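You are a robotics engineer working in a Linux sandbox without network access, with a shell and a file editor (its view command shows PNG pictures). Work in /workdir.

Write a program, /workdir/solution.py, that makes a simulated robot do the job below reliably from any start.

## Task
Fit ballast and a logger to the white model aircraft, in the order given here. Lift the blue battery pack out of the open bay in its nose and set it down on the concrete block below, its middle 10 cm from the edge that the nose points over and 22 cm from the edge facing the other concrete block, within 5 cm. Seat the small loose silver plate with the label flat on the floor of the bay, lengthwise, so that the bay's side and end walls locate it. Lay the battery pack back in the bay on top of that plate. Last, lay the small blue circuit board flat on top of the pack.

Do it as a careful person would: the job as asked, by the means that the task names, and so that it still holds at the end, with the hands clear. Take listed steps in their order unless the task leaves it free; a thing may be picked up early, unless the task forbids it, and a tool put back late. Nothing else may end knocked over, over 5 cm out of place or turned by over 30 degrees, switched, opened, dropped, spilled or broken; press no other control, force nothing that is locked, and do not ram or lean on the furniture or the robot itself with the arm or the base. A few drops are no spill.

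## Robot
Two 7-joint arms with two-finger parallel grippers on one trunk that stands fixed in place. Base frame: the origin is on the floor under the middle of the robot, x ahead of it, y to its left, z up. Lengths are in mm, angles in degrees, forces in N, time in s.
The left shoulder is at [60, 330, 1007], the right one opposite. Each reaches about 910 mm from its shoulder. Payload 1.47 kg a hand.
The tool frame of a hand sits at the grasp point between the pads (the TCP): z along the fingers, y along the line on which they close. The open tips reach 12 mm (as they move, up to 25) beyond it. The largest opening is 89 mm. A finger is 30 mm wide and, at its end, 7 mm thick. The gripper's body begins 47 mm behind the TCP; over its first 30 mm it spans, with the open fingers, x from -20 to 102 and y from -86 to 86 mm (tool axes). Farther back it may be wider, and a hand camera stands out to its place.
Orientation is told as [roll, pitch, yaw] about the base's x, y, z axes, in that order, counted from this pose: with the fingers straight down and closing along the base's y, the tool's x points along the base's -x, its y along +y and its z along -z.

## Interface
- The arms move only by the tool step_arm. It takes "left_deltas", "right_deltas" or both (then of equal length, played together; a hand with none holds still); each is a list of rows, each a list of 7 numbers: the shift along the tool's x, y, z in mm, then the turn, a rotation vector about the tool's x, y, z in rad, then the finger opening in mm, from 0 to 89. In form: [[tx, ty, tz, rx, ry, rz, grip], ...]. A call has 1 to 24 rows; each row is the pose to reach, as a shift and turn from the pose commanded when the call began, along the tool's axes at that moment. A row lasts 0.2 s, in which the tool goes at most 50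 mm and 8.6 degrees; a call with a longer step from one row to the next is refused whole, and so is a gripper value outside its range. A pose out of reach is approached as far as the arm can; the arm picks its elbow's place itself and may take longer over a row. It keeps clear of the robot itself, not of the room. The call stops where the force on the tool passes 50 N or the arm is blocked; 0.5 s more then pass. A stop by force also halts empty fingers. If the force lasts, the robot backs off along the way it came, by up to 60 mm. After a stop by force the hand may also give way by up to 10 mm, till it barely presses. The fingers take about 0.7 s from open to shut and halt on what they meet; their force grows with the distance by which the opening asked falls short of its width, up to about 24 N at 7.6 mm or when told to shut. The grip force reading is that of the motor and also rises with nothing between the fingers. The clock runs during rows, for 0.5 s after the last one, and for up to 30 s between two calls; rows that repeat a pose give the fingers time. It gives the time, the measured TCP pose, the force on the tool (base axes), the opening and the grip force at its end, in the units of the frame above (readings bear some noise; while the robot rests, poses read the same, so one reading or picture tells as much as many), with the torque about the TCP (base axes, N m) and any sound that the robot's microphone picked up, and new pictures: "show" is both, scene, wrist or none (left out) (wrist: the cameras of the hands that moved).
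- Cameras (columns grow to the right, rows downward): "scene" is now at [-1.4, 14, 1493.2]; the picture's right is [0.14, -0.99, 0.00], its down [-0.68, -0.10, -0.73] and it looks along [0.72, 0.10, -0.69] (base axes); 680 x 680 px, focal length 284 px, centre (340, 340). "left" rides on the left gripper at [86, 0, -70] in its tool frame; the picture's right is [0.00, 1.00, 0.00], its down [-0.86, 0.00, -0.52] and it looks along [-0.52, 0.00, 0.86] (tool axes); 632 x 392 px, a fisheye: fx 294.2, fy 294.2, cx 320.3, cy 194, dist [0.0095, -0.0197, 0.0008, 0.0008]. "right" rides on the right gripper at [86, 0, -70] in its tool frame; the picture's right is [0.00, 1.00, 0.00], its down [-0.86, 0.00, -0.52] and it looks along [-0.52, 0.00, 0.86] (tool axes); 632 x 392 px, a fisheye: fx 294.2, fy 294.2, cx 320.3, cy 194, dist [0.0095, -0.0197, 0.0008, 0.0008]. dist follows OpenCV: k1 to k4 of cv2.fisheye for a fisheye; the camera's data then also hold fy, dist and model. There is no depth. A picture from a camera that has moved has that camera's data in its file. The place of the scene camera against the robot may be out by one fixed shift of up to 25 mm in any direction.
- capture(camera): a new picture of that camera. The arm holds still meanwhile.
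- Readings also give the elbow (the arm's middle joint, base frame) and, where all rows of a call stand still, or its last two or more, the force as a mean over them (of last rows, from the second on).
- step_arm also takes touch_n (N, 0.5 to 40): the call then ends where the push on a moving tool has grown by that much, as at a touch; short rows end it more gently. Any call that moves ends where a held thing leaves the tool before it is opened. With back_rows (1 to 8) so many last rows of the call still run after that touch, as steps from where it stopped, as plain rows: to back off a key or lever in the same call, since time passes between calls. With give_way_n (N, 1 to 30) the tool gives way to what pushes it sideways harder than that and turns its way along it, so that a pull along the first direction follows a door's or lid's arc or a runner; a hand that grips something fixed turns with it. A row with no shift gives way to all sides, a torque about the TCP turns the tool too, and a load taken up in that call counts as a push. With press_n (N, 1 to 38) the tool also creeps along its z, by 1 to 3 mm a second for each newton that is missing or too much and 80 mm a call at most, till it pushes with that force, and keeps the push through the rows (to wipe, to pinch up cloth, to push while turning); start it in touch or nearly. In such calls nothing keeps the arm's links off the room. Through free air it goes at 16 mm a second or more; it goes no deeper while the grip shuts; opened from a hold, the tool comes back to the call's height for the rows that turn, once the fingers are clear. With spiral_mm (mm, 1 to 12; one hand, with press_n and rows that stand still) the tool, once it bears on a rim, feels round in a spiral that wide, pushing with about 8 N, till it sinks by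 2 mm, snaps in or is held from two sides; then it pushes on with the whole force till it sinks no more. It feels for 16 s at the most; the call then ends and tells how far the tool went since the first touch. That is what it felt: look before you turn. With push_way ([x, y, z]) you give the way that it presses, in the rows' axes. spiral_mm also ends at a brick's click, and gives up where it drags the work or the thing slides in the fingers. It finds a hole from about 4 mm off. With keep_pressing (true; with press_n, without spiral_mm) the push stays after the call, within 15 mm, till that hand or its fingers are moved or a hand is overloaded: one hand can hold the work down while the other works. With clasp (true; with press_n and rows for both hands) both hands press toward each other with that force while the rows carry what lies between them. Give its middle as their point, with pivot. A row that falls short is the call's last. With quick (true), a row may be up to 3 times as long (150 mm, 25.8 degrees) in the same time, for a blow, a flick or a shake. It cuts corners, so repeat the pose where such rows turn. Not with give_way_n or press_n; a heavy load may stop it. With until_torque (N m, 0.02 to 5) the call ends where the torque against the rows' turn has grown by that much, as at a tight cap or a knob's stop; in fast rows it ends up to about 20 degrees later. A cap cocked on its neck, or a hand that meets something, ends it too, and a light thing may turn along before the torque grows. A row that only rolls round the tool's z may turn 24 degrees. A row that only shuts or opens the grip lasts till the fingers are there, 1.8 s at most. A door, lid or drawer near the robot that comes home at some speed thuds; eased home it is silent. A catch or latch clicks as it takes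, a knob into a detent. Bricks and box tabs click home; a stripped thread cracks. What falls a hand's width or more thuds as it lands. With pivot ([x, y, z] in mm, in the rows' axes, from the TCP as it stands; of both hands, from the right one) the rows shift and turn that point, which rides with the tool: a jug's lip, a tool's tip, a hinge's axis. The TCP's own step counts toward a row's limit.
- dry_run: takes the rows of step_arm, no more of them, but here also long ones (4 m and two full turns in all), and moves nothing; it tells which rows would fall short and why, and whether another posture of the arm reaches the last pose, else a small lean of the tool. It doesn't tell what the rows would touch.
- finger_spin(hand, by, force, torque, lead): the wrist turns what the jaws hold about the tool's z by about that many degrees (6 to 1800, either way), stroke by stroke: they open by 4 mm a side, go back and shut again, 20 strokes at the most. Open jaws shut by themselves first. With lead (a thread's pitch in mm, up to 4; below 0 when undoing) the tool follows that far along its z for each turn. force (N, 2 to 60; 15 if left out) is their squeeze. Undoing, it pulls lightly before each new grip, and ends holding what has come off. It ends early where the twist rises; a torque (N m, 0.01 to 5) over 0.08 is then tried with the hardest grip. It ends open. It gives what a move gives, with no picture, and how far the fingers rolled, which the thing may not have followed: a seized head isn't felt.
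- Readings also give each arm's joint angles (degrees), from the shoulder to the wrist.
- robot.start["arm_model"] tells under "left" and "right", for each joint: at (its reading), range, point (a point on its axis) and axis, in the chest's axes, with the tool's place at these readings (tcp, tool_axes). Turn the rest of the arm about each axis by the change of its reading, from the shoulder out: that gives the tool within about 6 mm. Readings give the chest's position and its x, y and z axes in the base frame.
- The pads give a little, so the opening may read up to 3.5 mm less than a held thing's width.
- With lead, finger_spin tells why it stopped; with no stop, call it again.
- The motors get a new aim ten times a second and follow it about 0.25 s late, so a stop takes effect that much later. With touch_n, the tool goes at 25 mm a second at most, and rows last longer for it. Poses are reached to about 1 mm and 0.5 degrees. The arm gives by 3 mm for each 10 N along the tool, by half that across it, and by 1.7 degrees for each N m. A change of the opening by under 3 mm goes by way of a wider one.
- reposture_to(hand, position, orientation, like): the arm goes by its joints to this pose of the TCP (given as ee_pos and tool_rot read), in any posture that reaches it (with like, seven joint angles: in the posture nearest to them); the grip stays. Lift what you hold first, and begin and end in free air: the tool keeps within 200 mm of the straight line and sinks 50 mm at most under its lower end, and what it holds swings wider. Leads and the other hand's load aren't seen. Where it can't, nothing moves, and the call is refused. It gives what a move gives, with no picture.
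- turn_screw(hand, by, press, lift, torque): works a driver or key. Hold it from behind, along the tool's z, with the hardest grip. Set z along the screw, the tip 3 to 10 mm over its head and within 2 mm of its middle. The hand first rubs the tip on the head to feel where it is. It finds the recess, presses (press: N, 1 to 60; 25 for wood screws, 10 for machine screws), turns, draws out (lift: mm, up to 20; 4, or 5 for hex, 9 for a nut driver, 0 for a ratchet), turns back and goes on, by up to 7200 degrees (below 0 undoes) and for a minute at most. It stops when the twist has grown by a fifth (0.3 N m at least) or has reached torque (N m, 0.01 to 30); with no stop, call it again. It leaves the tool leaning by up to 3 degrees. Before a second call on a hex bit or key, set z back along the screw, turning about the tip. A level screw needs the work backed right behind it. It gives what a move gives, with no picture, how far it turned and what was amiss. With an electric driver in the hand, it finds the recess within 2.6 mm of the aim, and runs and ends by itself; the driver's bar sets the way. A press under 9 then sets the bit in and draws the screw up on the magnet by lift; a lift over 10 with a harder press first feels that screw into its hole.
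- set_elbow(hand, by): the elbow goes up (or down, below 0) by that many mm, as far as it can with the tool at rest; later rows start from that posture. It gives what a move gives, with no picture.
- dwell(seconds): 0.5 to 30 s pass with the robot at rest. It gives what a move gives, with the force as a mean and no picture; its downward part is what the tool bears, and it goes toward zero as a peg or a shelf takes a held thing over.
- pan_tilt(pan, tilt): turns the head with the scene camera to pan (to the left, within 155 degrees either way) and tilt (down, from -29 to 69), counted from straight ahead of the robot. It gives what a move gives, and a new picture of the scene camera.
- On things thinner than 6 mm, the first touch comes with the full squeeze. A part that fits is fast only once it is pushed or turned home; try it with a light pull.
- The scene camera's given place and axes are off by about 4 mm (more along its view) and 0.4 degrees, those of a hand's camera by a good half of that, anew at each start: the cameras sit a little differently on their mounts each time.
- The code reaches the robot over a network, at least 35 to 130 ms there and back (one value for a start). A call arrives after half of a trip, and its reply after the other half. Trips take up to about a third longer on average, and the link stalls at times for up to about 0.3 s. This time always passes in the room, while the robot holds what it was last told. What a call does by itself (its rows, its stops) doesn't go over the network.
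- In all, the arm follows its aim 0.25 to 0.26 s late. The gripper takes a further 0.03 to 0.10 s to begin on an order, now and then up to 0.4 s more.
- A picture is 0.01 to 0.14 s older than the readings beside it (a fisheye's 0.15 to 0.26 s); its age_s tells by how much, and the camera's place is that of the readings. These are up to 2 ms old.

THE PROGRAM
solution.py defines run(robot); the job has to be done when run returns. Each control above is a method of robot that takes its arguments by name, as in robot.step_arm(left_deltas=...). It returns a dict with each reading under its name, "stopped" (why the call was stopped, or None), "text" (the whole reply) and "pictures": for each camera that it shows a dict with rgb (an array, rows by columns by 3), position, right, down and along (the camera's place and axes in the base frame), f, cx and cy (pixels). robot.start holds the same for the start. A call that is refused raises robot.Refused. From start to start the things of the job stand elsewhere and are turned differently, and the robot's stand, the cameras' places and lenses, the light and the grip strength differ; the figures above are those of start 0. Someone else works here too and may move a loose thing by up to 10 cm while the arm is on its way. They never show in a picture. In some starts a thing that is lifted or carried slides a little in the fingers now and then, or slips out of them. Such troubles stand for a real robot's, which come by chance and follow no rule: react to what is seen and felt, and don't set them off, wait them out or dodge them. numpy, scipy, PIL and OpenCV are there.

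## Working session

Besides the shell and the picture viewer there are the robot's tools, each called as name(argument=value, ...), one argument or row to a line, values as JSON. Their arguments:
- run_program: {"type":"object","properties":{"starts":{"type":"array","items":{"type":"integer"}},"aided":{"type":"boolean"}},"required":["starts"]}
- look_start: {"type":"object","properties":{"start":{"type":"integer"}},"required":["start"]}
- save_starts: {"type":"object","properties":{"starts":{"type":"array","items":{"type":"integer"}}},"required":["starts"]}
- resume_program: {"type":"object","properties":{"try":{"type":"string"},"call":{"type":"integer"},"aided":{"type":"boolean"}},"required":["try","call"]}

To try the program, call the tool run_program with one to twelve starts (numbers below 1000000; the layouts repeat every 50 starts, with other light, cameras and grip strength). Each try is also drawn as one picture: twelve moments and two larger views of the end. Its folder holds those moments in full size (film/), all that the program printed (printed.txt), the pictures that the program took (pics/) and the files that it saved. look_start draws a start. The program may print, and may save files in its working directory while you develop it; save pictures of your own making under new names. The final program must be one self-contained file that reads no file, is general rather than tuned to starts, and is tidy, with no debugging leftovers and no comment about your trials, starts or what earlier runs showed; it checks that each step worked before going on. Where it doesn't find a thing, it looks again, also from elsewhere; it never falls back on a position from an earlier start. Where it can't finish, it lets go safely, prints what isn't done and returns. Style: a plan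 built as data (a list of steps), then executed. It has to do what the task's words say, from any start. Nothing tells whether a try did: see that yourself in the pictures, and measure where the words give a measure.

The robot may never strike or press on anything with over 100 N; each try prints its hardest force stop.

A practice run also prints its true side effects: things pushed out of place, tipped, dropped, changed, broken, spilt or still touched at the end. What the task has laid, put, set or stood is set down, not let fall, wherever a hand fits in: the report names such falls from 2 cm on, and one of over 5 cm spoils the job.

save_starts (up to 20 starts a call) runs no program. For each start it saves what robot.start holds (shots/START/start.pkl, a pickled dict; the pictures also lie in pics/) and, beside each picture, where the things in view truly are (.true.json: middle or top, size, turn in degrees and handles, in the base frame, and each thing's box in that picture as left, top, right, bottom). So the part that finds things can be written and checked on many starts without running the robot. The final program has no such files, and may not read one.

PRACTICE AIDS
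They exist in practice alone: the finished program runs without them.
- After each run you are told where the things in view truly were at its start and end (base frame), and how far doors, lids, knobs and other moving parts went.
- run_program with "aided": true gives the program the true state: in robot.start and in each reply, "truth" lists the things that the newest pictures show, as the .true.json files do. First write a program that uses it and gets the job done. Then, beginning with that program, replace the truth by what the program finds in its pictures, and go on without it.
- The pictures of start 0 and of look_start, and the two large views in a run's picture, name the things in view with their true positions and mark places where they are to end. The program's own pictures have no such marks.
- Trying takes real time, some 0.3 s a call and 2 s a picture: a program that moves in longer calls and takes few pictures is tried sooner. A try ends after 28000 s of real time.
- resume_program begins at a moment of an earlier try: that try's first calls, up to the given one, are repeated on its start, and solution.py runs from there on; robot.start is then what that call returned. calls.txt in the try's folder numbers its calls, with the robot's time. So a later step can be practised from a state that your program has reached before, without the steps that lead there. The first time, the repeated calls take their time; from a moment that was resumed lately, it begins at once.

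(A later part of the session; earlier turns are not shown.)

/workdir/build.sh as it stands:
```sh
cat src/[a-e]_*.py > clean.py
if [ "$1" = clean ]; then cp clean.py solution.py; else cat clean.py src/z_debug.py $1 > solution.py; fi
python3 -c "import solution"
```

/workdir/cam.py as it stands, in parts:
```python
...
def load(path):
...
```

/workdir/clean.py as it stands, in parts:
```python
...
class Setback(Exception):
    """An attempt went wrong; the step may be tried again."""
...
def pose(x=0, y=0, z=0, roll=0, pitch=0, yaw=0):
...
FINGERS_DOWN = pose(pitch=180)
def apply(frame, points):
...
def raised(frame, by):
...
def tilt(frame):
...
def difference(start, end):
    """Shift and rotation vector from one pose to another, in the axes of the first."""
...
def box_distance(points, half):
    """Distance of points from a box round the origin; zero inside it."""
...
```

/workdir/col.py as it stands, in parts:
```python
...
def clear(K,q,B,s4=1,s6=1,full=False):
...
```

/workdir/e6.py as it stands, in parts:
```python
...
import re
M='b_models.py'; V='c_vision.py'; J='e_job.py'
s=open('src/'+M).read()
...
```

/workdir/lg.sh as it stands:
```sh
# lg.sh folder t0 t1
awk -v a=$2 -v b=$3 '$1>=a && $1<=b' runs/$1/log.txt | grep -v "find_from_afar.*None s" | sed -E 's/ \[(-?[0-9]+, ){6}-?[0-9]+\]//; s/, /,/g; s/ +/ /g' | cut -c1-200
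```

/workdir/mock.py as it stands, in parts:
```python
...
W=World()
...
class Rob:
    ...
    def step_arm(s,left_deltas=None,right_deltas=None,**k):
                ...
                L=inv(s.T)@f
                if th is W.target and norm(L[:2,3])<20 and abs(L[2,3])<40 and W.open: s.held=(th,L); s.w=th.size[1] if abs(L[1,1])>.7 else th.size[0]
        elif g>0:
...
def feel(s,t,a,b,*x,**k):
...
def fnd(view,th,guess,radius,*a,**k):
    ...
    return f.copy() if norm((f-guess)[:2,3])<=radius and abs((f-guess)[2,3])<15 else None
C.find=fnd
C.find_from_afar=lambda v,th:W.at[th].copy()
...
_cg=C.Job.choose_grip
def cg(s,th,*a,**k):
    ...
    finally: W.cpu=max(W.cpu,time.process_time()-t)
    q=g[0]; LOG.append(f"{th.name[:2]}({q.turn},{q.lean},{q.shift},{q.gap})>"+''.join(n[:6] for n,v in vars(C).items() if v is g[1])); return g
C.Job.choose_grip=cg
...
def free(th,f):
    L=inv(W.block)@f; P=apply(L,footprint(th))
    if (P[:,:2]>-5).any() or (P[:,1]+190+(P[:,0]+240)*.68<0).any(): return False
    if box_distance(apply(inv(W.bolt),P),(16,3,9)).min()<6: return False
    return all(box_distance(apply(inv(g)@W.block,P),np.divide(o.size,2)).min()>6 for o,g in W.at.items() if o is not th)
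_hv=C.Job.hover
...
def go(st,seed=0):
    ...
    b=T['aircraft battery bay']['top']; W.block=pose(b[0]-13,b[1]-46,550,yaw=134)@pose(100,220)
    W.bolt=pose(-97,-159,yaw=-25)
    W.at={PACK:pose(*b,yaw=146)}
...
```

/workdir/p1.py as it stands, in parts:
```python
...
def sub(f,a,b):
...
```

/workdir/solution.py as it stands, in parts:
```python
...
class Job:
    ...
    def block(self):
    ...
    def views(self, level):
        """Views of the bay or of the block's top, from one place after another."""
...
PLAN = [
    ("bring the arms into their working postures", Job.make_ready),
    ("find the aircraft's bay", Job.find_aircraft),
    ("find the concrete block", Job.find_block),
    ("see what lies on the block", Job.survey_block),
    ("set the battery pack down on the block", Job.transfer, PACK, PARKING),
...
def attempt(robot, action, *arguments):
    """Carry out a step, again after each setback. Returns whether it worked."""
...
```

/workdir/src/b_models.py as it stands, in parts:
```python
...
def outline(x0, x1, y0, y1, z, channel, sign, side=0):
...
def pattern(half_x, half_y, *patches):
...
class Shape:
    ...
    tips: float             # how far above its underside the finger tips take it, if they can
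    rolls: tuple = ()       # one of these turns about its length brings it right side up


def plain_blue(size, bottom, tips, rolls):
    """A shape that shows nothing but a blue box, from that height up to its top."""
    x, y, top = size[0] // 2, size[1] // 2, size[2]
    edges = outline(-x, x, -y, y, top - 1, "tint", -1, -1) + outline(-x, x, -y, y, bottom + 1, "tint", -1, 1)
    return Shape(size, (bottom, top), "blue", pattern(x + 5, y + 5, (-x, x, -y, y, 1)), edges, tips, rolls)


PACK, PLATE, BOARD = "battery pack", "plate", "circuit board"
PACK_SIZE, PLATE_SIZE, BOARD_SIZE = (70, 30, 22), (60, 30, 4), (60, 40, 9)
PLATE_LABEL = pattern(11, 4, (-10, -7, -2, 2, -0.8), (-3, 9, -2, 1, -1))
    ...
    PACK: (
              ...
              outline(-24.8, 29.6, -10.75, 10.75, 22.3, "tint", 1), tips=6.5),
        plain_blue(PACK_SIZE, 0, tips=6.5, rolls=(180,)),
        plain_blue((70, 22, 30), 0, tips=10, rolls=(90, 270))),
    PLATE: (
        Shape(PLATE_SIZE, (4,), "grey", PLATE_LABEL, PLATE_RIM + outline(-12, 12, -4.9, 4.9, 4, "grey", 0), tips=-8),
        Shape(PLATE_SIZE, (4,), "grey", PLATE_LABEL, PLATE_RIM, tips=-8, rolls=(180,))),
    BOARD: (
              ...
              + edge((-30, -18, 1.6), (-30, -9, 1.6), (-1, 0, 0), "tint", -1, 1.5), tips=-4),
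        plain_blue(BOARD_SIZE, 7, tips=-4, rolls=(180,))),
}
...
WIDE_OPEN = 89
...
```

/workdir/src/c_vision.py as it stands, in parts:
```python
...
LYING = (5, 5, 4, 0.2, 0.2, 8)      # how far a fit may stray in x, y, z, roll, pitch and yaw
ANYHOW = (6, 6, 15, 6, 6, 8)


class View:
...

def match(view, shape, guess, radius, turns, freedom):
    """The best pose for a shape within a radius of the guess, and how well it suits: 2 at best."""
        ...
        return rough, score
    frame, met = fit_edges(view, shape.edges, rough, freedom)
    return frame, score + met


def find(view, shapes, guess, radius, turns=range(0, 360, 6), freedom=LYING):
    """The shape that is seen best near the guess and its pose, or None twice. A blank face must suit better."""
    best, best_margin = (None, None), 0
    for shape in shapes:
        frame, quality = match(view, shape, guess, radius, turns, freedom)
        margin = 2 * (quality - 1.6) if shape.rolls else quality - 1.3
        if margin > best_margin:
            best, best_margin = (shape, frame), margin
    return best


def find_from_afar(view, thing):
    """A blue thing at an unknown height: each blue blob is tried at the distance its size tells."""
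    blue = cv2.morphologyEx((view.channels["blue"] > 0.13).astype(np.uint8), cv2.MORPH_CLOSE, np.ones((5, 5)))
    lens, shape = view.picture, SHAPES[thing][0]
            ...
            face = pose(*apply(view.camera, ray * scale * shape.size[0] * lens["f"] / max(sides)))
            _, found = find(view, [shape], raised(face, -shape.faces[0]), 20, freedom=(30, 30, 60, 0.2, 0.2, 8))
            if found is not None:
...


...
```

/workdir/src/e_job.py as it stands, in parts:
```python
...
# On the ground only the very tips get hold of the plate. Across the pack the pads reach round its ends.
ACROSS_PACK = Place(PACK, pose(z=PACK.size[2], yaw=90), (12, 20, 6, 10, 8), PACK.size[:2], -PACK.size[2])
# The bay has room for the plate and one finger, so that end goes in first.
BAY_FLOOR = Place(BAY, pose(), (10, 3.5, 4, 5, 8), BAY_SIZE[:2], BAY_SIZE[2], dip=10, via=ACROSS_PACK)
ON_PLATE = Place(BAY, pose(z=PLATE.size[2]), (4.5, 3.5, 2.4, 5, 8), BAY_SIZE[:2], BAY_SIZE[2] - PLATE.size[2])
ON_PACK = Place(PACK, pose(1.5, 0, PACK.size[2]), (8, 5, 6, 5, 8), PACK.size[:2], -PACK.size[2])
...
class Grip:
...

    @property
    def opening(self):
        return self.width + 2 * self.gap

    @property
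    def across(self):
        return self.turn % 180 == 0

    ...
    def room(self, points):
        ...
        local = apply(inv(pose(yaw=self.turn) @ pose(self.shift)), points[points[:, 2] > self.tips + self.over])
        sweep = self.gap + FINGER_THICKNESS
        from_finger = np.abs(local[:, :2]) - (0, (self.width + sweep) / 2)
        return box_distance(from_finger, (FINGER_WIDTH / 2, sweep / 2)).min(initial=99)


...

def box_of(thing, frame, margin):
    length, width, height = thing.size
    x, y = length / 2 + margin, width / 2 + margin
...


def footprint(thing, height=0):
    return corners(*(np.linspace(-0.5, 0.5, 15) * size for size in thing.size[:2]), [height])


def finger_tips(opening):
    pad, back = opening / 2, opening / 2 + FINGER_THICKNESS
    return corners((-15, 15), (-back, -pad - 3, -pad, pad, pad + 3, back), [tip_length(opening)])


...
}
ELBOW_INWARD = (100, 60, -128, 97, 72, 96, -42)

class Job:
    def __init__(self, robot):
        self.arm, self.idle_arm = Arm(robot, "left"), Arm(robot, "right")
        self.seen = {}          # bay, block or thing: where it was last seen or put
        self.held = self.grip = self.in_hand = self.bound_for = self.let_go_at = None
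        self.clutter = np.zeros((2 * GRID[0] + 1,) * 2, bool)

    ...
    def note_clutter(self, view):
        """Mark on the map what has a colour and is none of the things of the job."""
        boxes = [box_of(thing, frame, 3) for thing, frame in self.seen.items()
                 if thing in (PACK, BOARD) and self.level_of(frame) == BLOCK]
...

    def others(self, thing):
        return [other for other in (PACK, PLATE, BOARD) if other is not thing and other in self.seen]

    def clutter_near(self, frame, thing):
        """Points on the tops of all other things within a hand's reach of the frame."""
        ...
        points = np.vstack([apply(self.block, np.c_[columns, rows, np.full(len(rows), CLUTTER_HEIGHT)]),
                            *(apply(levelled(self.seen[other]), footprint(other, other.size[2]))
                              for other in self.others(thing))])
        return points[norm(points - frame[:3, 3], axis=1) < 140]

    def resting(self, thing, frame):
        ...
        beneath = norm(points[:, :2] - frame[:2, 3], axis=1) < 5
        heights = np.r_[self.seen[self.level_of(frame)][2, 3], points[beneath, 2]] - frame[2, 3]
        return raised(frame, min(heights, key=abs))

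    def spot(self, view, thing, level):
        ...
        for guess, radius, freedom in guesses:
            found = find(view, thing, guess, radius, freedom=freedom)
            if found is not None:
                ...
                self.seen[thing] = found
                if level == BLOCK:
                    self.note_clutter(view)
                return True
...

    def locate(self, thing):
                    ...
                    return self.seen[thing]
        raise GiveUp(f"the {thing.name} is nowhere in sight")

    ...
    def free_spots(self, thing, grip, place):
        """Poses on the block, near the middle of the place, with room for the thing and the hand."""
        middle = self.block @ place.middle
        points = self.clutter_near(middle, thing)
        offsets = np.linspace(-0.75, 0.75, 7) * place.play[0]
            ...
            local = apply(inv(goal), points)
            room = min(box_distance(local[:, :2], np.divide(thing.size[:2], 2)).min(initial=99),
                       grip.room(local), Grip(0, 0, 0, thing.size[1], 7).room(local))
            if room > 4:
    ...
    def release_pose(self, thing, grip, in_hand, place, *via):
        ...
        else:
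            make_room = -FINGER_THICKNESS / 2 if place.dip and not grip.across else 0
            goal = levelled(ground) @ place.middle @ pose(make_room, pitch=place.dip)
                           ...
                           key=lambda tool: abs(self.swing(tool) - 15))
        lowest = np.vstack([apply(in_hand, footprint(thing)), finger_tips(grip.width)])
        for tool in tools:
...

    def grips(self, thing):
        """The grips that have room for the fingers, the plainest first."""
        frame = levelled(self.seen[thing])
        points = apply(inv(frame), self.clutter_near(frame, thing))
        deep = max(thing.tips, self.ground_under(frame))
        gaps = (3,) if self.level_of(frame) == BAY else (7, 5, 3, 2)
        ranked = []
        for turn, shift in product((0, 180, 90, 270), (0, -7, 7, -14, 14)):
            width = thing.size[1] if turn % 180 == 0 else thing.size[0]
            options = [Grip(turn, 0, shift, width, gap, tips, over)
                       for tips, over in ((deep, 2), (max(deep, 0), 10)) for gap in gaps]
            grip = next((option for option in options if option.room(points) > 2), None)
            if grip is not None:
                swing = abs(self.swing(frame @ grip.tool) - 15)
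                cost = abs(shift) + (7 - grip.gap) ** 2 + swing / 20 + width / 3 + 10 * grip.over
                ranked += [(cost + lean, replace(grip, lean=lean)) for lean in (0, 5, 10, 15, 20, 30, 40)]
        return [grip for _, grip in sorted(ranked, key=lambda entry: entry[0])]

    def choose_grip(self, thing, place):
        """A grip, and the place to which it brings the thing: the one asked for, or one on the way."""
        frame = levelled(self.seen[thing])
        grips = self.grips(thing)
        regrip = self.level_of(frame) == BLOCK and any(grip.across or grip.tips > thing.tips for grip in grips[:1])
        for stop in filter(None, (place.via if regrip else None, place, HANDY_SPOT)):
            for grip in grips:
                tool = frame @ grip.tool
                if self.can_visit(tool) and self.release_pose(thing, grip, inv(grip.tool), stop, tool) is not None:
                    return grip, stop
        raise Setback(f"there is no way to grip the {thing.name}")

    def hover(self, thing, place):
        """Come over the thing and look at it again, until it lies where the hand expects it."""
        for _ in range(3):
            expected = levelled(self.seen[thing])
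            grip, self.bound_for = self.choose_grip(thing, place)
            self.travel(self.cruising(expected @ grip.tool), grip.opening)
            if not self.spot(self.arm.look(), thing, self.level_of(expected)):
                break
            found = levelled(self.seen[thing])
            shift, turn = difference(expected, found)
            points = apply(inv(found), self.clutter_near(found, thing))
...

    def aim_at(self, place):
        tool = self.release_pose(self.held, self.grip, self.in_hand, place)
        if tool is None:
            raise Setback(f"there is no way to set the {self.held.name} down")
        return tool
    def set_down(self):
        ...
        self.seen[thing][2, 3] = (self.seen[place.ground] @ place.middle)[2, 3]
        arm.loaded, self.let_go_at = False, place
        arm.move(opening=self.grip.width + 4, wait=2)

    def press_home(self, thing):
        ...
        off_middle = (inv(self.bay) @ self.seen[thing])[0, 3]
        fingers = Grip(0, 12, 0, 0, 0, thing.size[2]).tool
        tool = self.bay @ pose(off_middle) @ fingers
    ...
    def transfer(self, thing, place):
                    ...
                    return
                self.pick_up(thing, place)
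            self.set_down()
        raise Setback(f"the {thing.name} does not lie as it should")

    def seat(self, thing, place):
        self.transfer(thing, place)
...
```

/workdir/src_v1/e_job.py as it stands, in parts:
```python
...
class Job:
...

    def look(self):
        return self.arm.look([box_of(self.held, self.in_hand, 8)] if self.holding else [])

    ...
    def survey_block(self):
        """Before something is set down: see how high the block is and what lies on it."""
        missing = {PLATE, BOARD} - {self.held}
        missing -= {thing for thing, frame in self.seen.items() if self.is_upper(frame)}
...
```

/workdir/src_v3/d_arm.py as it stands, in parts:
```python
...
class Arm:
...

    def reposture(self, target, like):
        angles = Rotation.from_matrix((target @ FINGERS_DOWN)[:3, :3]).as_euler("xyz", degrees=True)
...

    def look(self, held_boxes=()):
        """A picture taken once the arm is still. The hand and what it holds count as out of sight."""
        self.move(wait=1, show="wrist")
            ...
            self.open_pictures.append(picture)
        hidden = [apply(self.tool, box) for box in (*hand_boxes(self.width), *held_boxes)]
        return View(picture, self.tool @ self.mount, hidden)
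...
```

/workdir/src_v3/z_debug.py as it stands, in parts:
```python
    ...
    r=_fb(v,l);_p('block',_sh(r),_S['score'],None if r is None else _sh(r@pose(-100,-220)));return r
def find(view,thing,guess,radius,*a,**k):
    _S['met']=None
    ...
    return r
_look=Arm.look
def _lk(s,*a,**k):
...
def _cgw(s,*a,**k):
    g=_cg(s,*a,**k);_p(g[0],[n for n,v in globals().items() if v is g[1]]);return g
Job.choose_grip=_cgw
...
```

```bash
cd /workdir; cat > e7.py <<'EOF'
from p1 import sub
import re
M='b_models.py'; V='c_vision.py'; J='e_job.py'; A='d_arm.py'
sub(M,"    rolls: tuple = ()       #","    least: float = 1.3      # how well it must suit the picture to be told from other things\n    rolls: tuple = ()       #")
sub(M,'''def plain_blue(size, bottom, tips, rolls):
    """A shape that shows nothing but a blue box, from that height up to its top."""
    x, y, top = size[0] // 2, size[1] // 2, size[2]
    edges = outline(-x, x, -y, y, top - 1, "tint", -1, -1) + outline(-x, x, -y, y, bottom + 1, "tint", -1, 1)
    return Shape(size, (bottom, top), "blue", pattern(x + 5, y + 5, (-x, x, -y, y, 1)), edges, tips, rolls)
''','''def plain_blue(size, bottom, rounding, **rest):
    """A shape that shows nothing but a blue box, from that height up to its top."""
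    x, y, top = size[0] // 2 - rounding, size[1] // 2 - rounding, size[2]
    edges = outline(-x, x, -y, y, top - 1, "tint", -1, -1) + outline(-x, x, -y, y, bottom + 1, "tint", -1, 1)
    return Shape(size, (bottom, top), "blue", pattern(x + 6, y + 6, (-x, x, -y, y, 1)), edges, **rest)
''')
sub(M,"plain_blue(PACK_SIZE, 0, tips=6.5,","plain_blue(PACK_SIZE, 0, 1, tips=6.5, least=1.5,")
sub(M,"(70, 22, 30), 0, tips=10,","(70, 22, 30), 0, 1, tips=10, least=1.5,")
sub(M,'''PLATE_RIM + outline(-12, 12, -4.9, 4.9, 4, "grey", 0), tips=-8),''','''PLATE_RIM + outline(-12, 12, -4.9, 4.9, 4, "grey", 0),
              tips=-8, least=1.4),''')
sub(M,"tips=-8, rolls","tips=-8, least=1.9, rolls")
sub(M,"plain_blue(BOARD_SIZE, 7, tips=-4,","plain_blue(BOARD_SIZE, 7, 0, tips=-4, least=1.8,")
s=open('src/'+V).read()
a=s.index('    frame, met = fit_edges(view, shape.edges'); b=s.index('def find_from_afar(')
s=s[:a]+'''    frame, met = fit_edges(view, shape.edges, rough, freedom)
    return frame @ pose(yaw=0 if frame[:3, 0] @ guess[:3, 0] > 0 else 180), score + met


def find(view, shape, guess, radius, freedom, turns=ALL_ROUND):
    """The pose of a shape near the guess, or None if it isn't seen there."""
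    frame, quality = match(view, shape, guess, radius, freedom, turns)
    return frame if quality > 1.3 else None


def recognise(view, thing, guess, radius, freedom):
    """The shape in which a thing shows near the guess and its pose, or None if it isn't seen there."""
    matches = [(shape, *match(view, shape, guess, radius, freedom, ALL_ROUND)) for shape in SHAPES[thing]]
    good = {quality: (shape, frame) for shape, frame, quality in matches if quality > shape.least}
    return good[max(good)] if good else None


'''+s[b:]
open('src/'+V,'w').write(s)
sub(V,"def match(view, shape, guess, radius, turns, freedom):","def match(view, shape, guess, radius, freedom, turns):")
sub(V,"ANYHOW = (6, 6, 15, 6, 6, 8)\n","ANYHOW = (6, 6, 15, 6, 6, 8)\nALL_ROUND, EITHER_WAY = range(0, 360, 6), (0, 180)          # headings to try\n")
sub(V,"_, found = find(view, [shape], raised(face, -shape.faces[0]), 20, freedom=","found = find(view, shape, raised(face, -shape.faces[0]), 20, ")

sub(A,'''    def look(self, held_boxes=()):
        """A picture taken once the arm is still. The hand and what it holds count as out of sight."""''','''    def look(self):
        """A picture taken once the arm is still. What the hand hides counts as out of sight."""''')
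sub(A,"for box in (*hand_boxes(self.width), *held_boxes)]","for box in hand_boxes(self.width)]")
sub(A,'''    def reposture(self''','''    def grasp(self, width):
        """Shut the fingers on something of that width; they open again if it isn't there."""
        before = self.opening
        self.move(opening=0, wait=1)
        self.loaded = abs(self.width - width) < 3.5
        if not self.loaded:
            self.move(opening=before, wait=1)
            raise Setback("the fingers missed")

    def release(self, gap):
        self.loaded = False
        self.move(opening=self.width + 2 * gap, wait=2)

    def reposture(self''')

s=open('src/'+J).read()
s=s.replace('PACK.size','PACK_SIZE').replace('PLATE.size','PLATE_SIZE').replace('{thing.name}','{thing}').replace('{self.held.name}','{self.held}').replace('idle_arm','helper')
open('src/'+J,'w').write(s)
sub(J,'''    @property
    def tool(self):''','''    @property
    def frees_an_end(self):
        return self.across and self.shift < 0 and self.lean <= 10

    @property
    def tool(self):''')
sub(J,'''        sweep = self.gap + FINGER_THICKNESS
        from_finger = np.abs(local[:, :2]) - (0, (self.width + sweep) / 2)
        return box_distance(from_finger, (FINGER_WIDTH / 2, sweep / 2)).min(initial=99)
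''','''        x, y, z = local.T
        sweep = self.gap + np.where(z > self.tips + self.over + 5, FINGER_THICKNESS, TIP_THICKNESS)
        beside = np.abs(np.abs(y) - (self.width + sweep) / 2) - sweep / 2
        return norm(np.maximum([np.abs(x) - FINGER_WIDTH / 2, beside], 0), axis=0).min(initial=99)
''')
sub(J,'''def box_of(thing, frame, margin):
    length, width, height = thing.size''','''def box_of(shape, frame, margin):
    length, width, height = shape.size''')
sub(J,"def footprint(thing, height=0):","def footprint(shape, height=0):")
sub(J,"for size in thing.size[:2]), [height])","for size in shape.size[:2]), [height])")
sub(J,"opening / 2, opening / 2 + FINGER_THICKNESS","opening / 2, opening / 2 + TIP_THICKNESS")
sub(J,"ELBOW_INWARD = (","HANDOVER = (*SHAFT, 140, 35, 130)\nELBOW_INWARD = (")
sub(J,'''        self.held = self.grip''','''        self.shape = {thing: shapes[0] for thing, shapes in SHAPES.items()}
        self.failed_grips = []
        self.held = self.grip''')
sub(J,"box_of(thing, frame, 3)","box_of(self.shape[thing], frame, 3)")
sub(J,"[other for other in (PACK, PLATE, BOARD) if other is not thing and","[other for other in SHAPES if other != thing and")
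sub(J,'''    def clutter_near(self''','''    def top_of(self, thing):
        shape = self.shape[thing]
        return apply(self.seen[thing], footprint(shape, shape.size[2]))

    def clutter_near(self''')
sub(J,'''                            *(apply(levelled(self.seen[other]), footprint(other, other.size[2]))
                              for other in self.others(thing))])''','''                            *map(self.top_of, self.others(thing))])''')
sub(J,'''        heights = np.r_[self.seen[self.level_of(frame)][2, 3], points[beneath, 2]] - frame[2, 3]
        return raised(frame, min(heights, key=abs))''','''        heights = np.r_[self.seen[self.level_of(frame)][2, 3], points[beneath, 2]]
        lowest = apply(frame, footprint(self.shape[thing]))[:, 2].min()
        return raised(frame, min(heights - lowest, key=abs))''')
s=open('src/'+J).read()
a=s.index('            found = find(view, thing, guess'); b=s.index('                if level == BLOCK:\n                    self.note_clutter')
s=s[:a]+'''            if sighting := recognise(view, thing, guess, radius, freedom):
                self.shape[thing], frame = sighting
                frame = levelled(frame) if tilt(frame) < 5 else frame
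                self.seen[thing] = frame if (thing, level) == (PACK, BAY) else self.resting(thing, frame)
'''+s[b:]
open('src/'+J,'w').write(s)
sub(J,'''        middle = self.block @ place.middle
''','''        middle, size = self.block @ place.middle, self.shape[thing].size
''')
sub(J,"np.divide(thing.size[:2], 2)","np.divide(size[:2], 2)")
sub(J,"Grip(0, 0, 0, thing.size[1], 7)","Grip(0, 0, 0, size[1], 7)")
sub(J,"-FINGER_THICKNESS / 2 if","-TIP_THICKNESS / 2 if")
sub(J,"apply(in_hand, footprint(thing))","apply(in_hand, footprint(self.shape[thing]))")
s=open('src/'+J).read()
a=s.index('    def grips(self'); b=s.index('    def aim_at(')
s=s[:a]+'''    def grips(self, thing):
        """The grips that have room for the fingers, the plainest first."""
        frame, shape = levelled(self.seen[thing]), self.shape[thing]
        points = apply(inv(frame), self.clutter_near(frame, thing))
        deep = max(shape.tips, self.ground_under(frame))
        gaps = (3,) if self.level_of(frame) == BAY else (7, 5, 3, 2)
        grips = []
        for turn, shift in product((0, 180, 90, 270), (0, -7, 7, -14, 14, -22, 22)):
            width, length = shape.size[1::-1] if turn % 180 == 0 else shape.size[:2]
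            options = [Grip(turn, 0, shift, width, gap, tips, over)
                       for tips, over in ((deep, 2), (max(deep, 0), 10)) for gap in gaps]
            roomy = [grip for grip in options if grip.room(points) > 2 and abs(shift) < length / 2]
            grips += [replace(grip, lean=lean) for grip in roomy[:1] for lean in (0, 5, 10, 15, 20, 30, 40)]

        def cost(grip):
            failures = self.failed_grips.count((grip.turn, grip.shift))
            return (grip.lean + abs(grip.shift) + (7 - grip.gap) ** 2 + grip.width / 3 + 10 * grip.over
                    + abs(self.swing(frame @ grip.tool) - 15) / 20 + 60 * max(0, failures - 1)
                    + 200 * bool(shape.rolls and not grip.frees_an_end))

        return sorted(grips, key=cost)

    def choose_grip(self, thing, place):
        """A grip, and the place to which it brings the thing: the one asked for, or one on the way."""
        frame, shape, grips = levelled(self.seen[thing]), self.shape[thing], self.grips(thing)
        regrip = self.level_of(frame) == BLOCK and any(grip.across or grip.tips > shape.tips for grip in grips[:1])
        stops = [HANDY_SPOT] if shape.rolls else [regrip and place.via, place, HANDY_SPOT]
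        for stop, grip in product(filter(None, stops), grips):
            tool = frame @ grip.tool
            if self.can_visit(tool) and self.release_pose(thing, grip, inv(grip.tool), stop, tool) is not None:
                return grip, stop
        raise Setback(f"there is no way to grip the {thing}")

    def hover(self, thing, place):
        """Come over the thing and look at it again, until it lies as the hand expects it."""
        for _ in range(3):
            expected, shape = levelled(self.seen[thing]), self.shape[thing]
            grip, self.bound_for = self.choose_grip(thing, place)
            self.travel(self.cruising(expected @ grip.tool), grip.opening)
            if not self.spot(self.arm.look(), thing, self.level_of(expected)):
                break
            found = levelled(self.seen[thing])
            shift, turn = difference(expected, found)
            points = apply(inv(found), self.clutter_near(found, thing))
            if self.shape[thing] is shape and norm(shift) < 8 and norm(turn) < 0.15 and grip.room(points) > 0:
                return found, grip
        raise Setback(f"the {thing} is no longer where it was")

    def pick_up(self, thing, place):
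        frame, grip = self.hover(thing, place)
        arm, shape = self.arm, self.shape[thing]
        self.failed_grips.append((grip.turn, grip.shift))
        # The tips come out further as the fingers close.
        stretch = (tip_length(grip.width) - tip_length(grip.opening)) * np.cos(np.radians(grip.lean))
        tool = raised(frame @ grip.tool, -stretch)
        error = arm.feel(tool, max(shape.size[2] - grip.tips, 0) + 7, 6 if grip.tips > shape.tips else 0) or 0
        if error > grip.over + 5:
            raise Setback(f"a finger came down on something beside the {thing}")
        arm.move(raised(tool, error + stretch - 0.7))
        arm.grasp(grip.width)
        if self.level_of(frame) == BLOCK and grip.over < 10 and abs(grip.tips - self.ground_under(frame)) < 0.1:
            self.correct_level(BLOCK, error)
        self.held, self.grip, self.let_go_at, self.failed_grips = thing, grip, None, []
        self.in_hand = inv(grip.tool)
        self.in_hand[[0, 2], 3] = (inv(arm.tool) @ self.seen[thing])[[0, 2], 3]

    # ---- turning over what has fallen on the wrong side

    def roll_upright(self, middle, end_on):
        """Roll the load in the other hand until its top shows. Returns its pose, or None if it never does."""
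        upright = SHAPES[self.held][0]
        for roll in self.shape[self.held].rolls:
            self.helper.move(end_on @ pose(yaw=roll - 90), end_on @ pose(yaw=roll))
            found = find(self.arm.look(), upright, middle @ pose(z=-upright.size[2] / 2), 15, ANYHOW, EITHER_WAY)
            if found is not None:
                return found
        return None

    def turn_over(self):
        """The other hand takes the load by its free end, rolls it right side up and gives it back."""
        arm, helper, thing = self.arm, self.helper, self.held
        (length, width, height), upright = self.shape[thing].size, SHAPES[thing][0]
        self.travel(self.post(BAY, *HANDOVER))
        self.check_hold()
        middle = arm.tool @ self.in_hand @ pose(z=height / 2, yaw=self.grip.turn)
        free_from = max((inv(middle) @ arm.tool)[0, 3], -7) + FINGER_WIDTH / 2 + 3
        if free_from > length / 2 - 8:
            raise Setback(f"the {thing} has no free end for the other hand")
        end_on = middle @ pose(free_from + tip_length(width), pitch=90) @ FINGERS_DOWN
        posture = helper.joints
        try:
            helper.move(end_on @ pose(z=-70), opening=width + 24, wait=1)
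            helper.move(end_on, step=10, wait=1)
            helper.grasp(width)
            arm.release(16)
            arm.move(arm.aim @ pose(z=-55), step=12)
            found = self.roll_upright(middle, end_on)
            frame = middle @ pose(z=-upright.size[2] / 2) if found is None else found
            self.shape[thing], self.grip = upright, Grip(0, 0, -7, upright.size[1], 12, upright.tips)
            self.in_hand = inv(self.grip.tool)
            arm.move(frame @ self.grip.tool, step=8, wait=1)
            arm.grasp(self.grip.width)
        finally:
            helper.release(8)
            helper.move(helper.aim @ pose(z=-90), step=15)
            helper.reposture(RIGHT_REST, posture)
        if found is None:
            raise Setback(f"the {thing} does not show its top")

    # ---- setting down

    def check_hold(self):
        """See how the thing now sits in the fingers: it may have slid or swung between the pads."""
        view = self.arm.look()
        view.channels["sight"][:] = 1
        freedom = (8, 1, 5, 0.5, 4, 1) if self.grip.across else (1, 8, 5, 4, 0.5, 1)
        found = find(view, self.shape[self.held], self.arm.tool @ self.in_hand, 25, freedom, EITHER_WAY)
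        if found is not None:
            self.in_hand = inv(self.arm.tool) @ found

'''+s[b:]
open('src/'+J,'w').write(s)
sub(J,'''        arm.loaded, self.let_go_at = False, place
        arm.move(opening=self.grip.width + 4, wait=2)
''','''        self.let_go_at = place
        arm.release(2)
''')
sub(J,"Grip(0, 12, 0, 0, 0, thing.size[2])","Grip(0, 12, 0, 0, 0, self.shape[thing].size[2])")
sub(J,'''                self.pick_up(thing, place)
            self.set_down()''','''                self.pick_up(thing, place)
                if self.shape[thing].rolls and self.grip.frees_an_end:
                    self.turn_over()
                    self.bound_for = place.via or place
            self.set_down()''')
sub(A,"opening=self.width + 2 * gap,","opening=min(self.width + 2 * gap, WIDE_OPEN),")

D='z_debug.py'
s=open('src/'+D).read()
a=s.index('def find(view,thing'); b=s.index('_look=Arm.look')
s=s[:a]+'''_rec=recognise;_match=match;_Q=[]
def match(*a):
    _S['met']=None;r=_match(*a);_Q.append((_S['score'],_S['met']));return r
def _rep(view,thing,shape,guess,radius,r):
    t=_S['truth'].get('shim' if thing==PLATE else thing)
    who=_sys._getframe(2).f_code.co_name
    if who=='spot': who=_sys._getframe(3).f_code.co_name+str(int(radius))
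    c=None if r is None else _sh(r@pose(z=shape.size[2]/2)); i=SHAPES[thing].index(shape) if shape else 0
    q=_Q[min(i,len(_Q)-1)]
    _p('find',who,'v',getattr(view,'id',None),thing+(f'#{i}' if i else ''),c,'s',q[0],'m',q[1],*(('true',t['centre'],t['yaw'],t['tilt']) if t else ()),*(('ERR',np.round(np.array(c[:3])-t['centre'],1)) if t and c else ()),*([[round(float(a+(b or 0)),2) for a,b in _Q]] if i or r is None else []));_Q.clear()
    if hasattr(view,'id'): _LOG[view.id]['finds'].append((who,thing,guess,radius,(),{},r))
def find(view,shape,guess,radius,*a):
    r=_find(view,shape,guess,radius,*a);_rep(view,[n for n in SHAPES if shape in SHAPES[n]][0],shape,guess,radius,r);return r
def recognise(view,thing,guess,radius,*a):
    r=_rec(view,thing,guess,radius,*a);_rep(view,thing,r and r[0],guess,radius,r and r[1]);return r
'''+s[b:]
s=s.replace("g=_cg(s,*a,**k);_p(g[0],","g=_cg(s,*a,**k);_p(replace(g[0],tips=round(float(g[0].tips),1)),")
open('src/'+D,'w').write(s)

s=open('mock.py').read()
s=s.replace("s.w=th.size[1] if abs(L[1,1])>.7 else th.size[0]","s.w=W.sh[th].size[1] if abs(L[1,1])>.7 else W.sh[th].size[0]")
s=s.replace("C.find=fnd","C.find=lambda v,sh,*a:fnd(v,[n for n in SHAPES if sh in SHAPES[n]][0],*a)\ndef rec(v,th,*a):\n    f=fnd(v,th,*a); return None if f is None else (W.sh[th],f)\nC.recognise=rec")
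s=s.replace("th.name[:2]","th[:2]").replace("footprint(th)","footprint(W.sh[th])").replace("np.divide(o.size,2)","np.divide(W.sh[o].size,2)").replace("W.bolt=pose(","W.sh={n:v[0] for n,v in SHAPES.items()}; W.bolt=pose(")
open('mock.py','w').write(s)
EOF
python3 e7.py && sh build.sh && time sh mk2.sh "[0]"; grep -c ^ok v/m.txt; grep -v ^ok v/m.txt | head; grep -E "HANDY|Setb" v/m.txt
```

```text
40
real	0m42.324s
user	1m21.071s
sys	0m2.803s
```

```bash
cd /workdir; cat > rs.py <<'EOF'
# rs.py RUN firststep [laststep] : build solution.py that goes on from a resumed moment with the knowledge of that run
import sys,pickle,re,os,numpy as np,tt
from clean import *
run,first=sys.argv[1],int(sys.argv[2]); last=int(sys.argv[3]) if len(sys.argv)>3 else 99
st=int(run.split('start')[1]); S=tt.start(st)
V=pickle.load(open(f'runs/{run}/views.pkl','rb')); mount=inv(V[3]['tool'])@V[3]['camera']
bay=levelled(V[2]['finds'][0][-1]); bay=bay@pose(yaw=0 if bay[0,0]<0 else 180)
b=eval(re.search(r'block (\[.*?\])',open(f'runs/{run}/log.txt').read()).group(1)); b[2]=549
keep={k:v for k,v in S.items() if k not in('pictures','text','truth')}
keep['pictures']={s:{k:np.array(S['pictures'][s][k]).tolist() for k in('right','down','along','position')} for s in('left','right')}
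os.system('sh build.sh')
open('solution.py','a').write(f'''
from numpy import array
def _run(robot):
    now=robot.start; robot.start={keep!r}
    job=Job(robot); a=job.arm; a.mount=array({mount.tolist()}); a.reading=now; a.aim=a.tool; a.opening=a.width
    h=job.helper; h.reading=robot.step_arm(right_deltas=[[0,0,0,0,0,0,89]]); h.aim=h.tool
    job.seen={{BAY:array({bay.tolist()}),BLOCK:pose(*{b})}}
    for t in SHAPES: job.seen[t]=job.block@pose(-130,-160)
    if {first}>5: job.seen[PLATE]=job.bay
    if {first}>6: job.seen[PACK]=job.bay@pose(z=4)
    for title,action,*args in PLAN[{first}:{last}+1]:
        if not attempt(robot,action,job,*args): print('Not done',title); break
        print('Done',title)
''')
EOF
python3 rs.py 011_start1 4 4; python3 -c "import solution"
```

```text
(no output)
```

resume_program(
  try="011_start1",
  call=23,
  aided=true,
)

```text
start 1: the program ran to its end; ended at 155 s after 47 calls; force stops 0; side effects: none; picture: runs/013_start1/film.png
truly, at the start (base frame, mm): battery pack middle [663.0, 145.0, 1005.0], turned -124.0 degrees; concrete block top top [608.0, 57.0, 550.0], turned -135.0 degrees; shim middle [537.0, 32.0, 552.0], turned -97.0 degrees; aircraft battery bay top [663.0, 145.0, 994.0], turned -124.0 degrees; circuit board middle [576.0, -44.0, 554.0], turned 2.0 degrees; aircraft propeller middle [544.0, 234.0, 976.0], turned to -0.0 degrees (shut 0.0, open 360.0)
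truly, at the end (base frame, mm): battery pack middle [655.0, 99.0, 561.0], turned -154.0 degrees; concrete block top top [608.0, 57.0, 550.0], turned -135.0 degrees; shim middle [537.0, 32.0, 552.0], turned -97.0 degrees; aircraft battery bay top [663.0, 145.0, 995.0], turned -124.0 degrees; circuit board middle [576.0, -44.0, 554.0], turned 2.0 degrees; size five bolt middle [608.0, 62.0, 553.0], turned -70.0 degrees; aircraft propeller middle [544.0, 234.0, 976.0], turned to -0.0 degrees (shut 0.0, open 360.0); blue blower air hose middle [846.0, -154.0, 610.0]; blue cooling blower speed dial middle [728.0, -280.0, 585.0], turned to 0.0 degrees (shut 0.0, open 100.0); blue cooling blower middle [797.0, -271.0, 589.0], turned -111.0 degrees; right wing middle [634.0, -325.0, 979.0], turned to 0.0 degrees (shut -5.0, open 5.0); right aileron middle [525.0, -622.0, 966.0], turned to -0.0 degrees (shut -20.0, open 20.0)
truly, parts that move: aircraft propeller turns from 0 (shut) to 360 (open) degrees: -0 at the start, -0 to -0 on the way, -0 at the end; right aileron turns from -20 (shut) to 20 (open) degrees: -0 at the start, -0 to -0 on the way, -0 at the end; model aircraft slides from -6 (shut) to 6 (open) mm: -0 at the start, -0.2 to -0 on the way, 0 at the end; right wing turns from -5 (shut) to 5 (open) degrees: 0 at the start, 0 to 0 on the way, 0 at the end; blue cooling blower speed dial turns from 0 (shut) to 100 (open) degrees: 0 at the start, 0 to 0 on the way, 0 at the end
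75.4 Setback: the load slipped out of the fingers
```

```bash
cd /workdir; sh lg.sh 013_start1 0 300 | grep -vE "board|plate"
```

```text
 42.2 . 1 r [279.0,-417.7,1280.3] [0.0,-0.1,0.0] w 88.7 0.2 F [0.1,-1.0,-0.3] 
 45.5 . 2 l [523.9,19.7,739.0] [0.1,25.2,145.6] w 88.7 0.1 F [0.0,0.7,-0.3] 
 46.5 . 3 l [524.4,19.7,739.3] [0.1,25.2,145.6] w 88.7 0.1 F [-0.5,-0.1,0.2] 
 47.5 . 4 l [524.3,19.6,739.1] [0.2,25.2,145.6] w 88.7 0.1 F [-0.6,-0.4,-0.6] PIC 
 47.5 find locate15 v 0 battery pack None s 0.33 m None true [570.0,104.0,561.0] 150.0 180 [0.33,0.23,0.23]
 47.5 find locate230 v 0 battery pack#1 [570.6,111.1,546.3,-1.9,-0.0,60.1] s 0.87 m 0.9 true [570.0,104.0,561.0] 150.0 180 ERR [ 0.6 7.1 -14.7] [0.63,1.77,1.22]
 47.5 Grip(turn=180,lean=0,shift=-7,width=30,gap=7,tips=6.5,over=2) ['HANDY_SPOT']
 63.6 . 5 l [576.1,115.4,613.3] [-0.2,0.0,-119.9] w 43.9 0.1 F [-0.8,0.4,0.3] 
 64.5 . 6 l [575.9,115.4,613.3] [-0.2,0.0,-119.9] w 43.9 0.1 F [-0.2,-0.4,-0.1] PIC 
 64.5 find hover15 v 1 battery pack#1 [571.3,106.0,564.0,-0.6,-3.3,60.4] s 0.96 m 1.0 true [570.0,104.0,561.0] 150.0 180 ERR [1.3 2. 3. ] [0.22,1.96,1.08]
 66.2 . 7 l [575.3,112.3,601.9] [-0.1,0.1,-119.5] w 43.9 0.1 F [-0.2,-0.1,-0.8] 
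 69.9 . 8 l [574.3,113.9,578.6] [-0.1,0.1,-119.4] w 43.9 0.0 F [-0.3,1.2,0.5] T 
 69.9 feel pick_up [575.1,112.6,578.9,180.0,0.0,60.4] err None xy [-0.8,1.3]
 70.7 . 9 l [574.1,112.7,579.4] [-0.1,0.1,-119.5] w 43.9 0.1 F [-0.3,-0.4,0.1] 
 72.0 . 10 l [574.8,112.4,579.9] [0.3,-0.2,-119.5] w 29.9 26.2 F [0.3,-0.6,0.4] 
 73.2 . 11 l [575.5,112.9,613.6] [0.3,-0.2,-119.5] w 29.9 25.7 F [-0.9,0.1,-0.7] 
 75.4 . 12 l [596.4,-3.3,613.8] [18.4,16.2,-163.9] w 0.1 20.6 F [-0.1,0.9,-1.0] stopped in row 9 (left hand): the held thing left the tool
 75.4 ## Setback: the load slipped out of the fingers
 78.2 . 13 l [526.7,21.2,737.9] [0.1,25.1,145.8] w 88.8 0.1 F [-0.9,-0.2,0.6] 
 79.1 . 14 l [526.7,21.1,737.4] [0.1,25.1,145.8] w 88.8 0.1 F [0.9,-0.2,0.5] PIC 
 79.1 find locate15 v 2 battery pack None s 0.27 m None true [604.0,14.0,565.0] -66.0 90 [0.27,0.18,0.19]
 79.1 find locate230 v 2 battery pack#2 [602.3,11.9,580.8,0.1,9.6,-155.6] s 0.95 m 0.97 true [604.0,14.0,565.0] -66.0 90 ERR [-1.7 -2.1 15.8] [0.99,1.45,1.92]
 79.1 Grip(turn=0,lean=0,shift=-7,width=22,gap=7,tips=10.0,over=2) ['HANDY_SPOT']
 87.5 . 15 l [609.9,17.4,615.1] [0.1,0.1,-155.5] w 35.5 0.0 F [-0.4,0.2,0.8] 
 88.5 . 16 l [609.7,17.2,615.1] [0.1,0.1,-155.5] w 35.5 0.1 F [-0.2,-0.6,-0.9] PIC 
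 88.5 find hover15 v 3 battery pack#2 [606.7,16.0,570.6,-4.0,1.0,-155.5] s 0.75 m 0.83 true [604.0,14.0,565.0] -66.0 90 ERR [2.7 2. 5.6] [0.18,0.99,1.58]
 88.5 Grip(turn=0,lean=0,shift=-7,width=22,gap=7,tips=10.0,over=2) ['HANDY_SPOT']
 90.4 . 17 l [611.9,20.5,613.9] [0.1,0.1,-155.5] w 35.5 0.0 F [0.2,0.4,0.1] 
 91.4 . 18 l [611.9,20.6,613.9] [0.1,0.1,-155.5] w 35.5 0.0 F [0.4,0.4,0.7] PIC 
 91.4 find hover15 v 4 battery pack#2 [606.6,15.1,568.9,1.2,5.9,-155.5] s 0.93 m 0.97 true [604.0,14.0,565.0] -66.0 90 ERR [2.6 1.1 3.9] [0.28,1.22,1.9]
 92.8 . 19 l [614.5,18.2,614.1] [-0.1,-0.3,-155.5] w 35.5 0.1 F [0.8,0.1,-0.2] 
 97.2 . 20 l [614.9,18.1,587.4] [-0.2,-0.3,-155.5] w 35.5 0.0 F [0.8,0.0,-0.8] T 
 97.2 feel pick_up [614.5,18.3,587.1,180.0,0.0,24.5] err None xy [0.4,-0.2]
 97.9 . 21 l [615.3,17.6,586.7] [-0.2,0.2,-155.5] w 35.5 0.1 F [0.2,-0.1,0.2] 
 99.1 . 22 l [615.2,17.3,586.7] [-0.2,0.1,-155.5] w 22.0 25.7 F [-0.5,-0.2,-1.3] 
 100.2 . 23 l [614.0,17.0,614.3] [-0.2,0.1,-155.5] w 22.0 25.8 F [-0.5,-0.6,-1.3] 
 105.6 . 24 l [596.9,-3.4,1135.1] [29.5,-2.2,-123.0] w 22.0 26.0 F [0.2,0.3,-0.8] 
 107.4 . 25 l [597.0,-4.6,1133.3] [28.1,-21.7,-89.6] w 22.0 26.3 F [-0.6,0.9,-0.8] 
 108.3 . 26 l [596.9,-4.6,1133.3] [28.1,-21.6,-89.7] w 22.0 25.8 F [-0.3,0.5,-1.3] PIC 
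 108.3 find check_hold v 5 battery pack#2 [606.8,-13.5,1117.0,27.7,-19.2,-88.2] s 0.76 m 0.64 true [609.0,-22.0,1117.0] 151.0 116 ERR [-2.2 8.5 0. ] [1.4]
 111.5 . 27 r [609.5,-120.0,1151.3] [52.9,56.8,-30.4] w 45.7 0.1 F [0.6,-0.4,-0.5] 
 113.9 . 28 r [607.1,-51.3,1131.8] [52.9,56.8,-30.3] w 45.7 0.1 F [0.1,0.8,0.5] 
 115.3 . 29 r [607.1,-51.3,1131.7] [52.9,56.8,-30.4] w 22.1 26.0 F [-0.5,-0.2,0.3] 
 116.8 . 30 l [596.8,-4.7,1133.9] [28.2,-21.7,-89.7] w 53.9 0.1 F [1.0,0.2,0.2] 
 118.3 . 31 l [570.6,13.6,1178.0] [28.2,-21.6,-89.7] w 53.9 0.1 F [0.6,-0.1,1.0] 
 121.5 . 32 r [609.5,-51.7,1129.5] [-68.6,26.4,-168.4] w 22.1 25.9 F [-0.7,-0.2,0.9] 
 122.5 . 33 l [570.8,13.8,1177.9] [28.2,-21.7,-89.7] w 53.9 0.0 F [-0.1,0.5,-0.6] PIC 
 122.5 find roll_upright v 6 battery pack [603.9,-22.5,1119.3,29.1,-21.8,-92.0] s 0.71 m 0.68 true [605.0,-22.0,1118.0] 10.0 34 ERR [-1.1 -0.5 1.3]
 124.7 . 34 l [595.0,-10.0,1134.7] [29.1,-21.8,-92.0] w 54.5 0.1 F [-0.2,0.3,-0.4] 
 130.4 . 35 l [595.5,-10.0,1135.1] [28.9,-21.7,-91.7] w 33.4 26.1 F [1.6,1.3,0.8] 
 131.8 . 36 r [608.0,-50.1,1128.9] [-68.4,26.1,-168.0] w 38.0 0.0 F [-2.3,-1.8,-4.9] 
 133.5 . 37 r [611.4,-135.8,1160.5] [-68.5,26.2,-168.4] w 38.0 0.1 F [0.4,0.3,-0.9] 
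 136.8 . 38 r [279.6,-419.4,1279.9] [0.2,0.0,0.0] w 38.0 0.1 F [-0.9,0.3,0.9] 
 142.4 . 39 l [598.0,-5.5,612.4] [-6.9,24.2,129.2] w 29.9 26.1 F [0.5,-0.6,-0.6] 
 143.9 . 40 l [658.4,92.7,611.3] [0.1,-0.1,115.5] w 29.9 25.7 F [0.2,-0.1,-1.0] 
 144.9 . 41 l [658.3,92.3,611.0] [0.1,0.0,115.5] w 29.9 26.2 F [-0.8,-0.4,-1.0] PIC 
 144.9 find check_hold v 7 battery pack [656.3,96.5,585.5,0.1,6.5,115.6] s 0.64 m 1.0 true [656.0,98.0,585.0] -154.0 5 ERR [ 0.3 -1.5 0.5]
 146.3 . 42 l [657.8,92.1,593.4] [-0.2,-6.3,115.5] w 29.9 25.9 F [0.1,0.0,-1.2] 
 148.5 . 43 l [658.3,91.7,586.7] [-0.2,-6.2,115.6] w 29.9 25.7 F [0.7,0.3,-0.9] T stopped in row 8 (left hand): touch
 148.5 feel set_down [658.2,92.1,584.8,-180.0,6.5,-64.4] err 1.9 xy [0.1,-0.4]
 149.8 . 44 l [658.3,90.6,586.8] [-0.2,-6.2,115.6] w 33.8 0.1 F [0.3,0.0,-1.0] 
 151.0 . 45 l [658.1,91.7,615.9] [-0.2,-6.2,115.6] w 33.8 0.1 F [0.3,0.7,-0.2] 
 153.8 . 46 l [525.6,23.1,740.3] [0.0,24.6,145.7] w 88.9 0.1 F [-0.7,-0.1,-0.5] 
 154.7 . 47 l [525.8,22.9,740.2] [0.0,24.6,145.7] w 88.9 0.0 F [0.2,-0.1,0.0] PIC 
 154.7 find locate15 v 8 battery pack [655.6,100.9,555.9,2.4,-0.4,116.2] s 0.8 m 1.0 true [655.0,99.0,561.0] -154.0 0 ERR [ 0.6 1.9 -5.1]
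 154.7 ## Done set the battery pack down on the block
```

View /workdir/runs/013_start1/film.png

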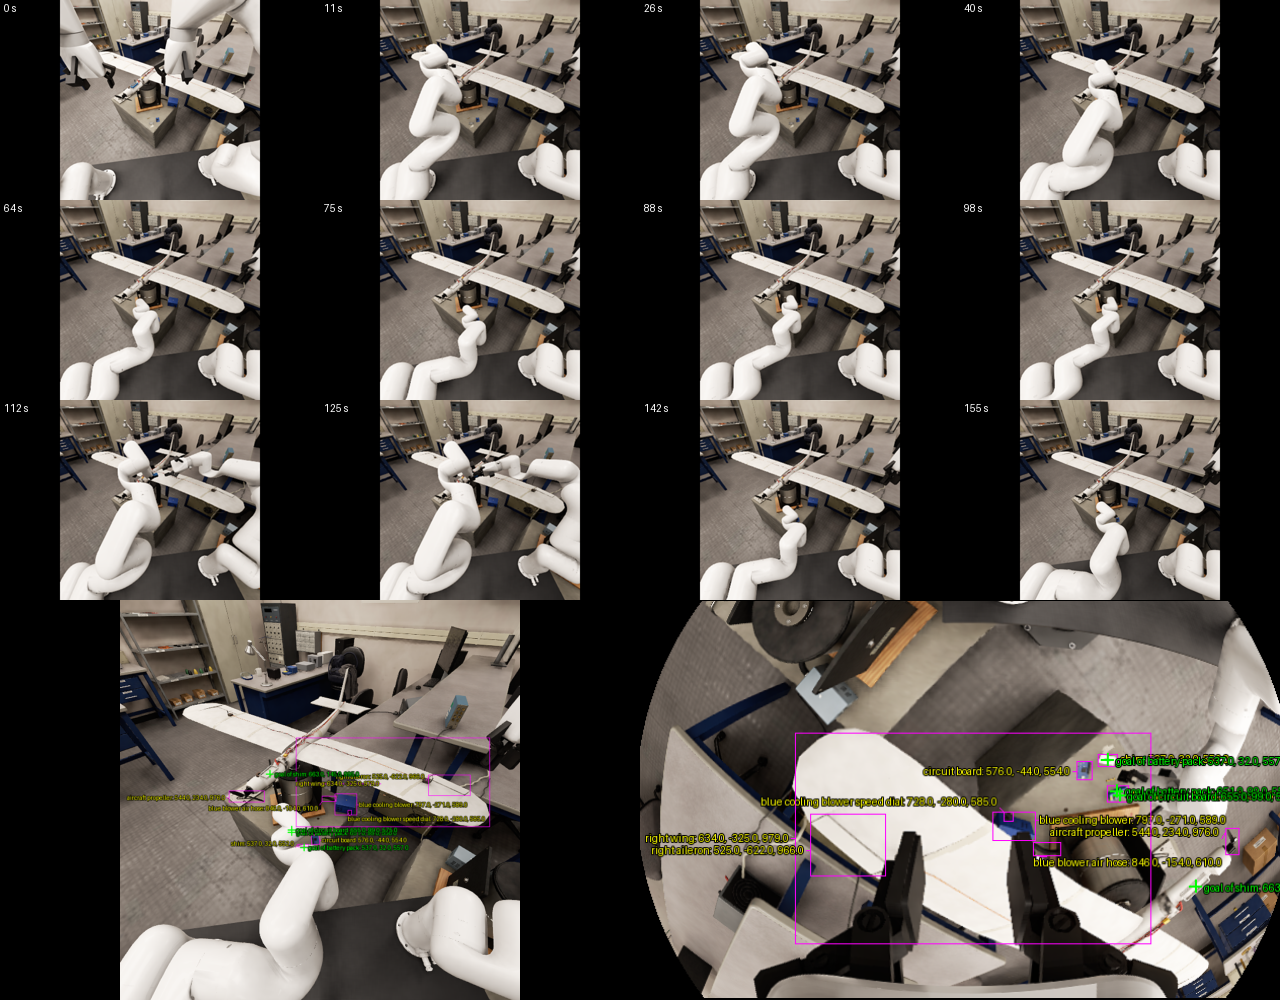

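```bash
cd /workdir; python3 vw.py out.png 3 1 013_start1:5,6,7; python3 - <<'EOF'
from p1 import sub
sub('d_arm.py','def grasp(self, width):','def grasp(self, width, slack=3.5):')
sub('d_arm.py','abs(self.width - width) < 3.5','abs(self.width - width) < slack')
sub('e_job.py','helper.grasp(width)','helper.grasp(width, slack=10)')
sub('e_job.py','arm.grasp(self.grip.width)','arm.grasp(self.grip.width, slack=10)')
EOF
python3 rs.py 011_start7 5 5
```

```text
(no output)
```

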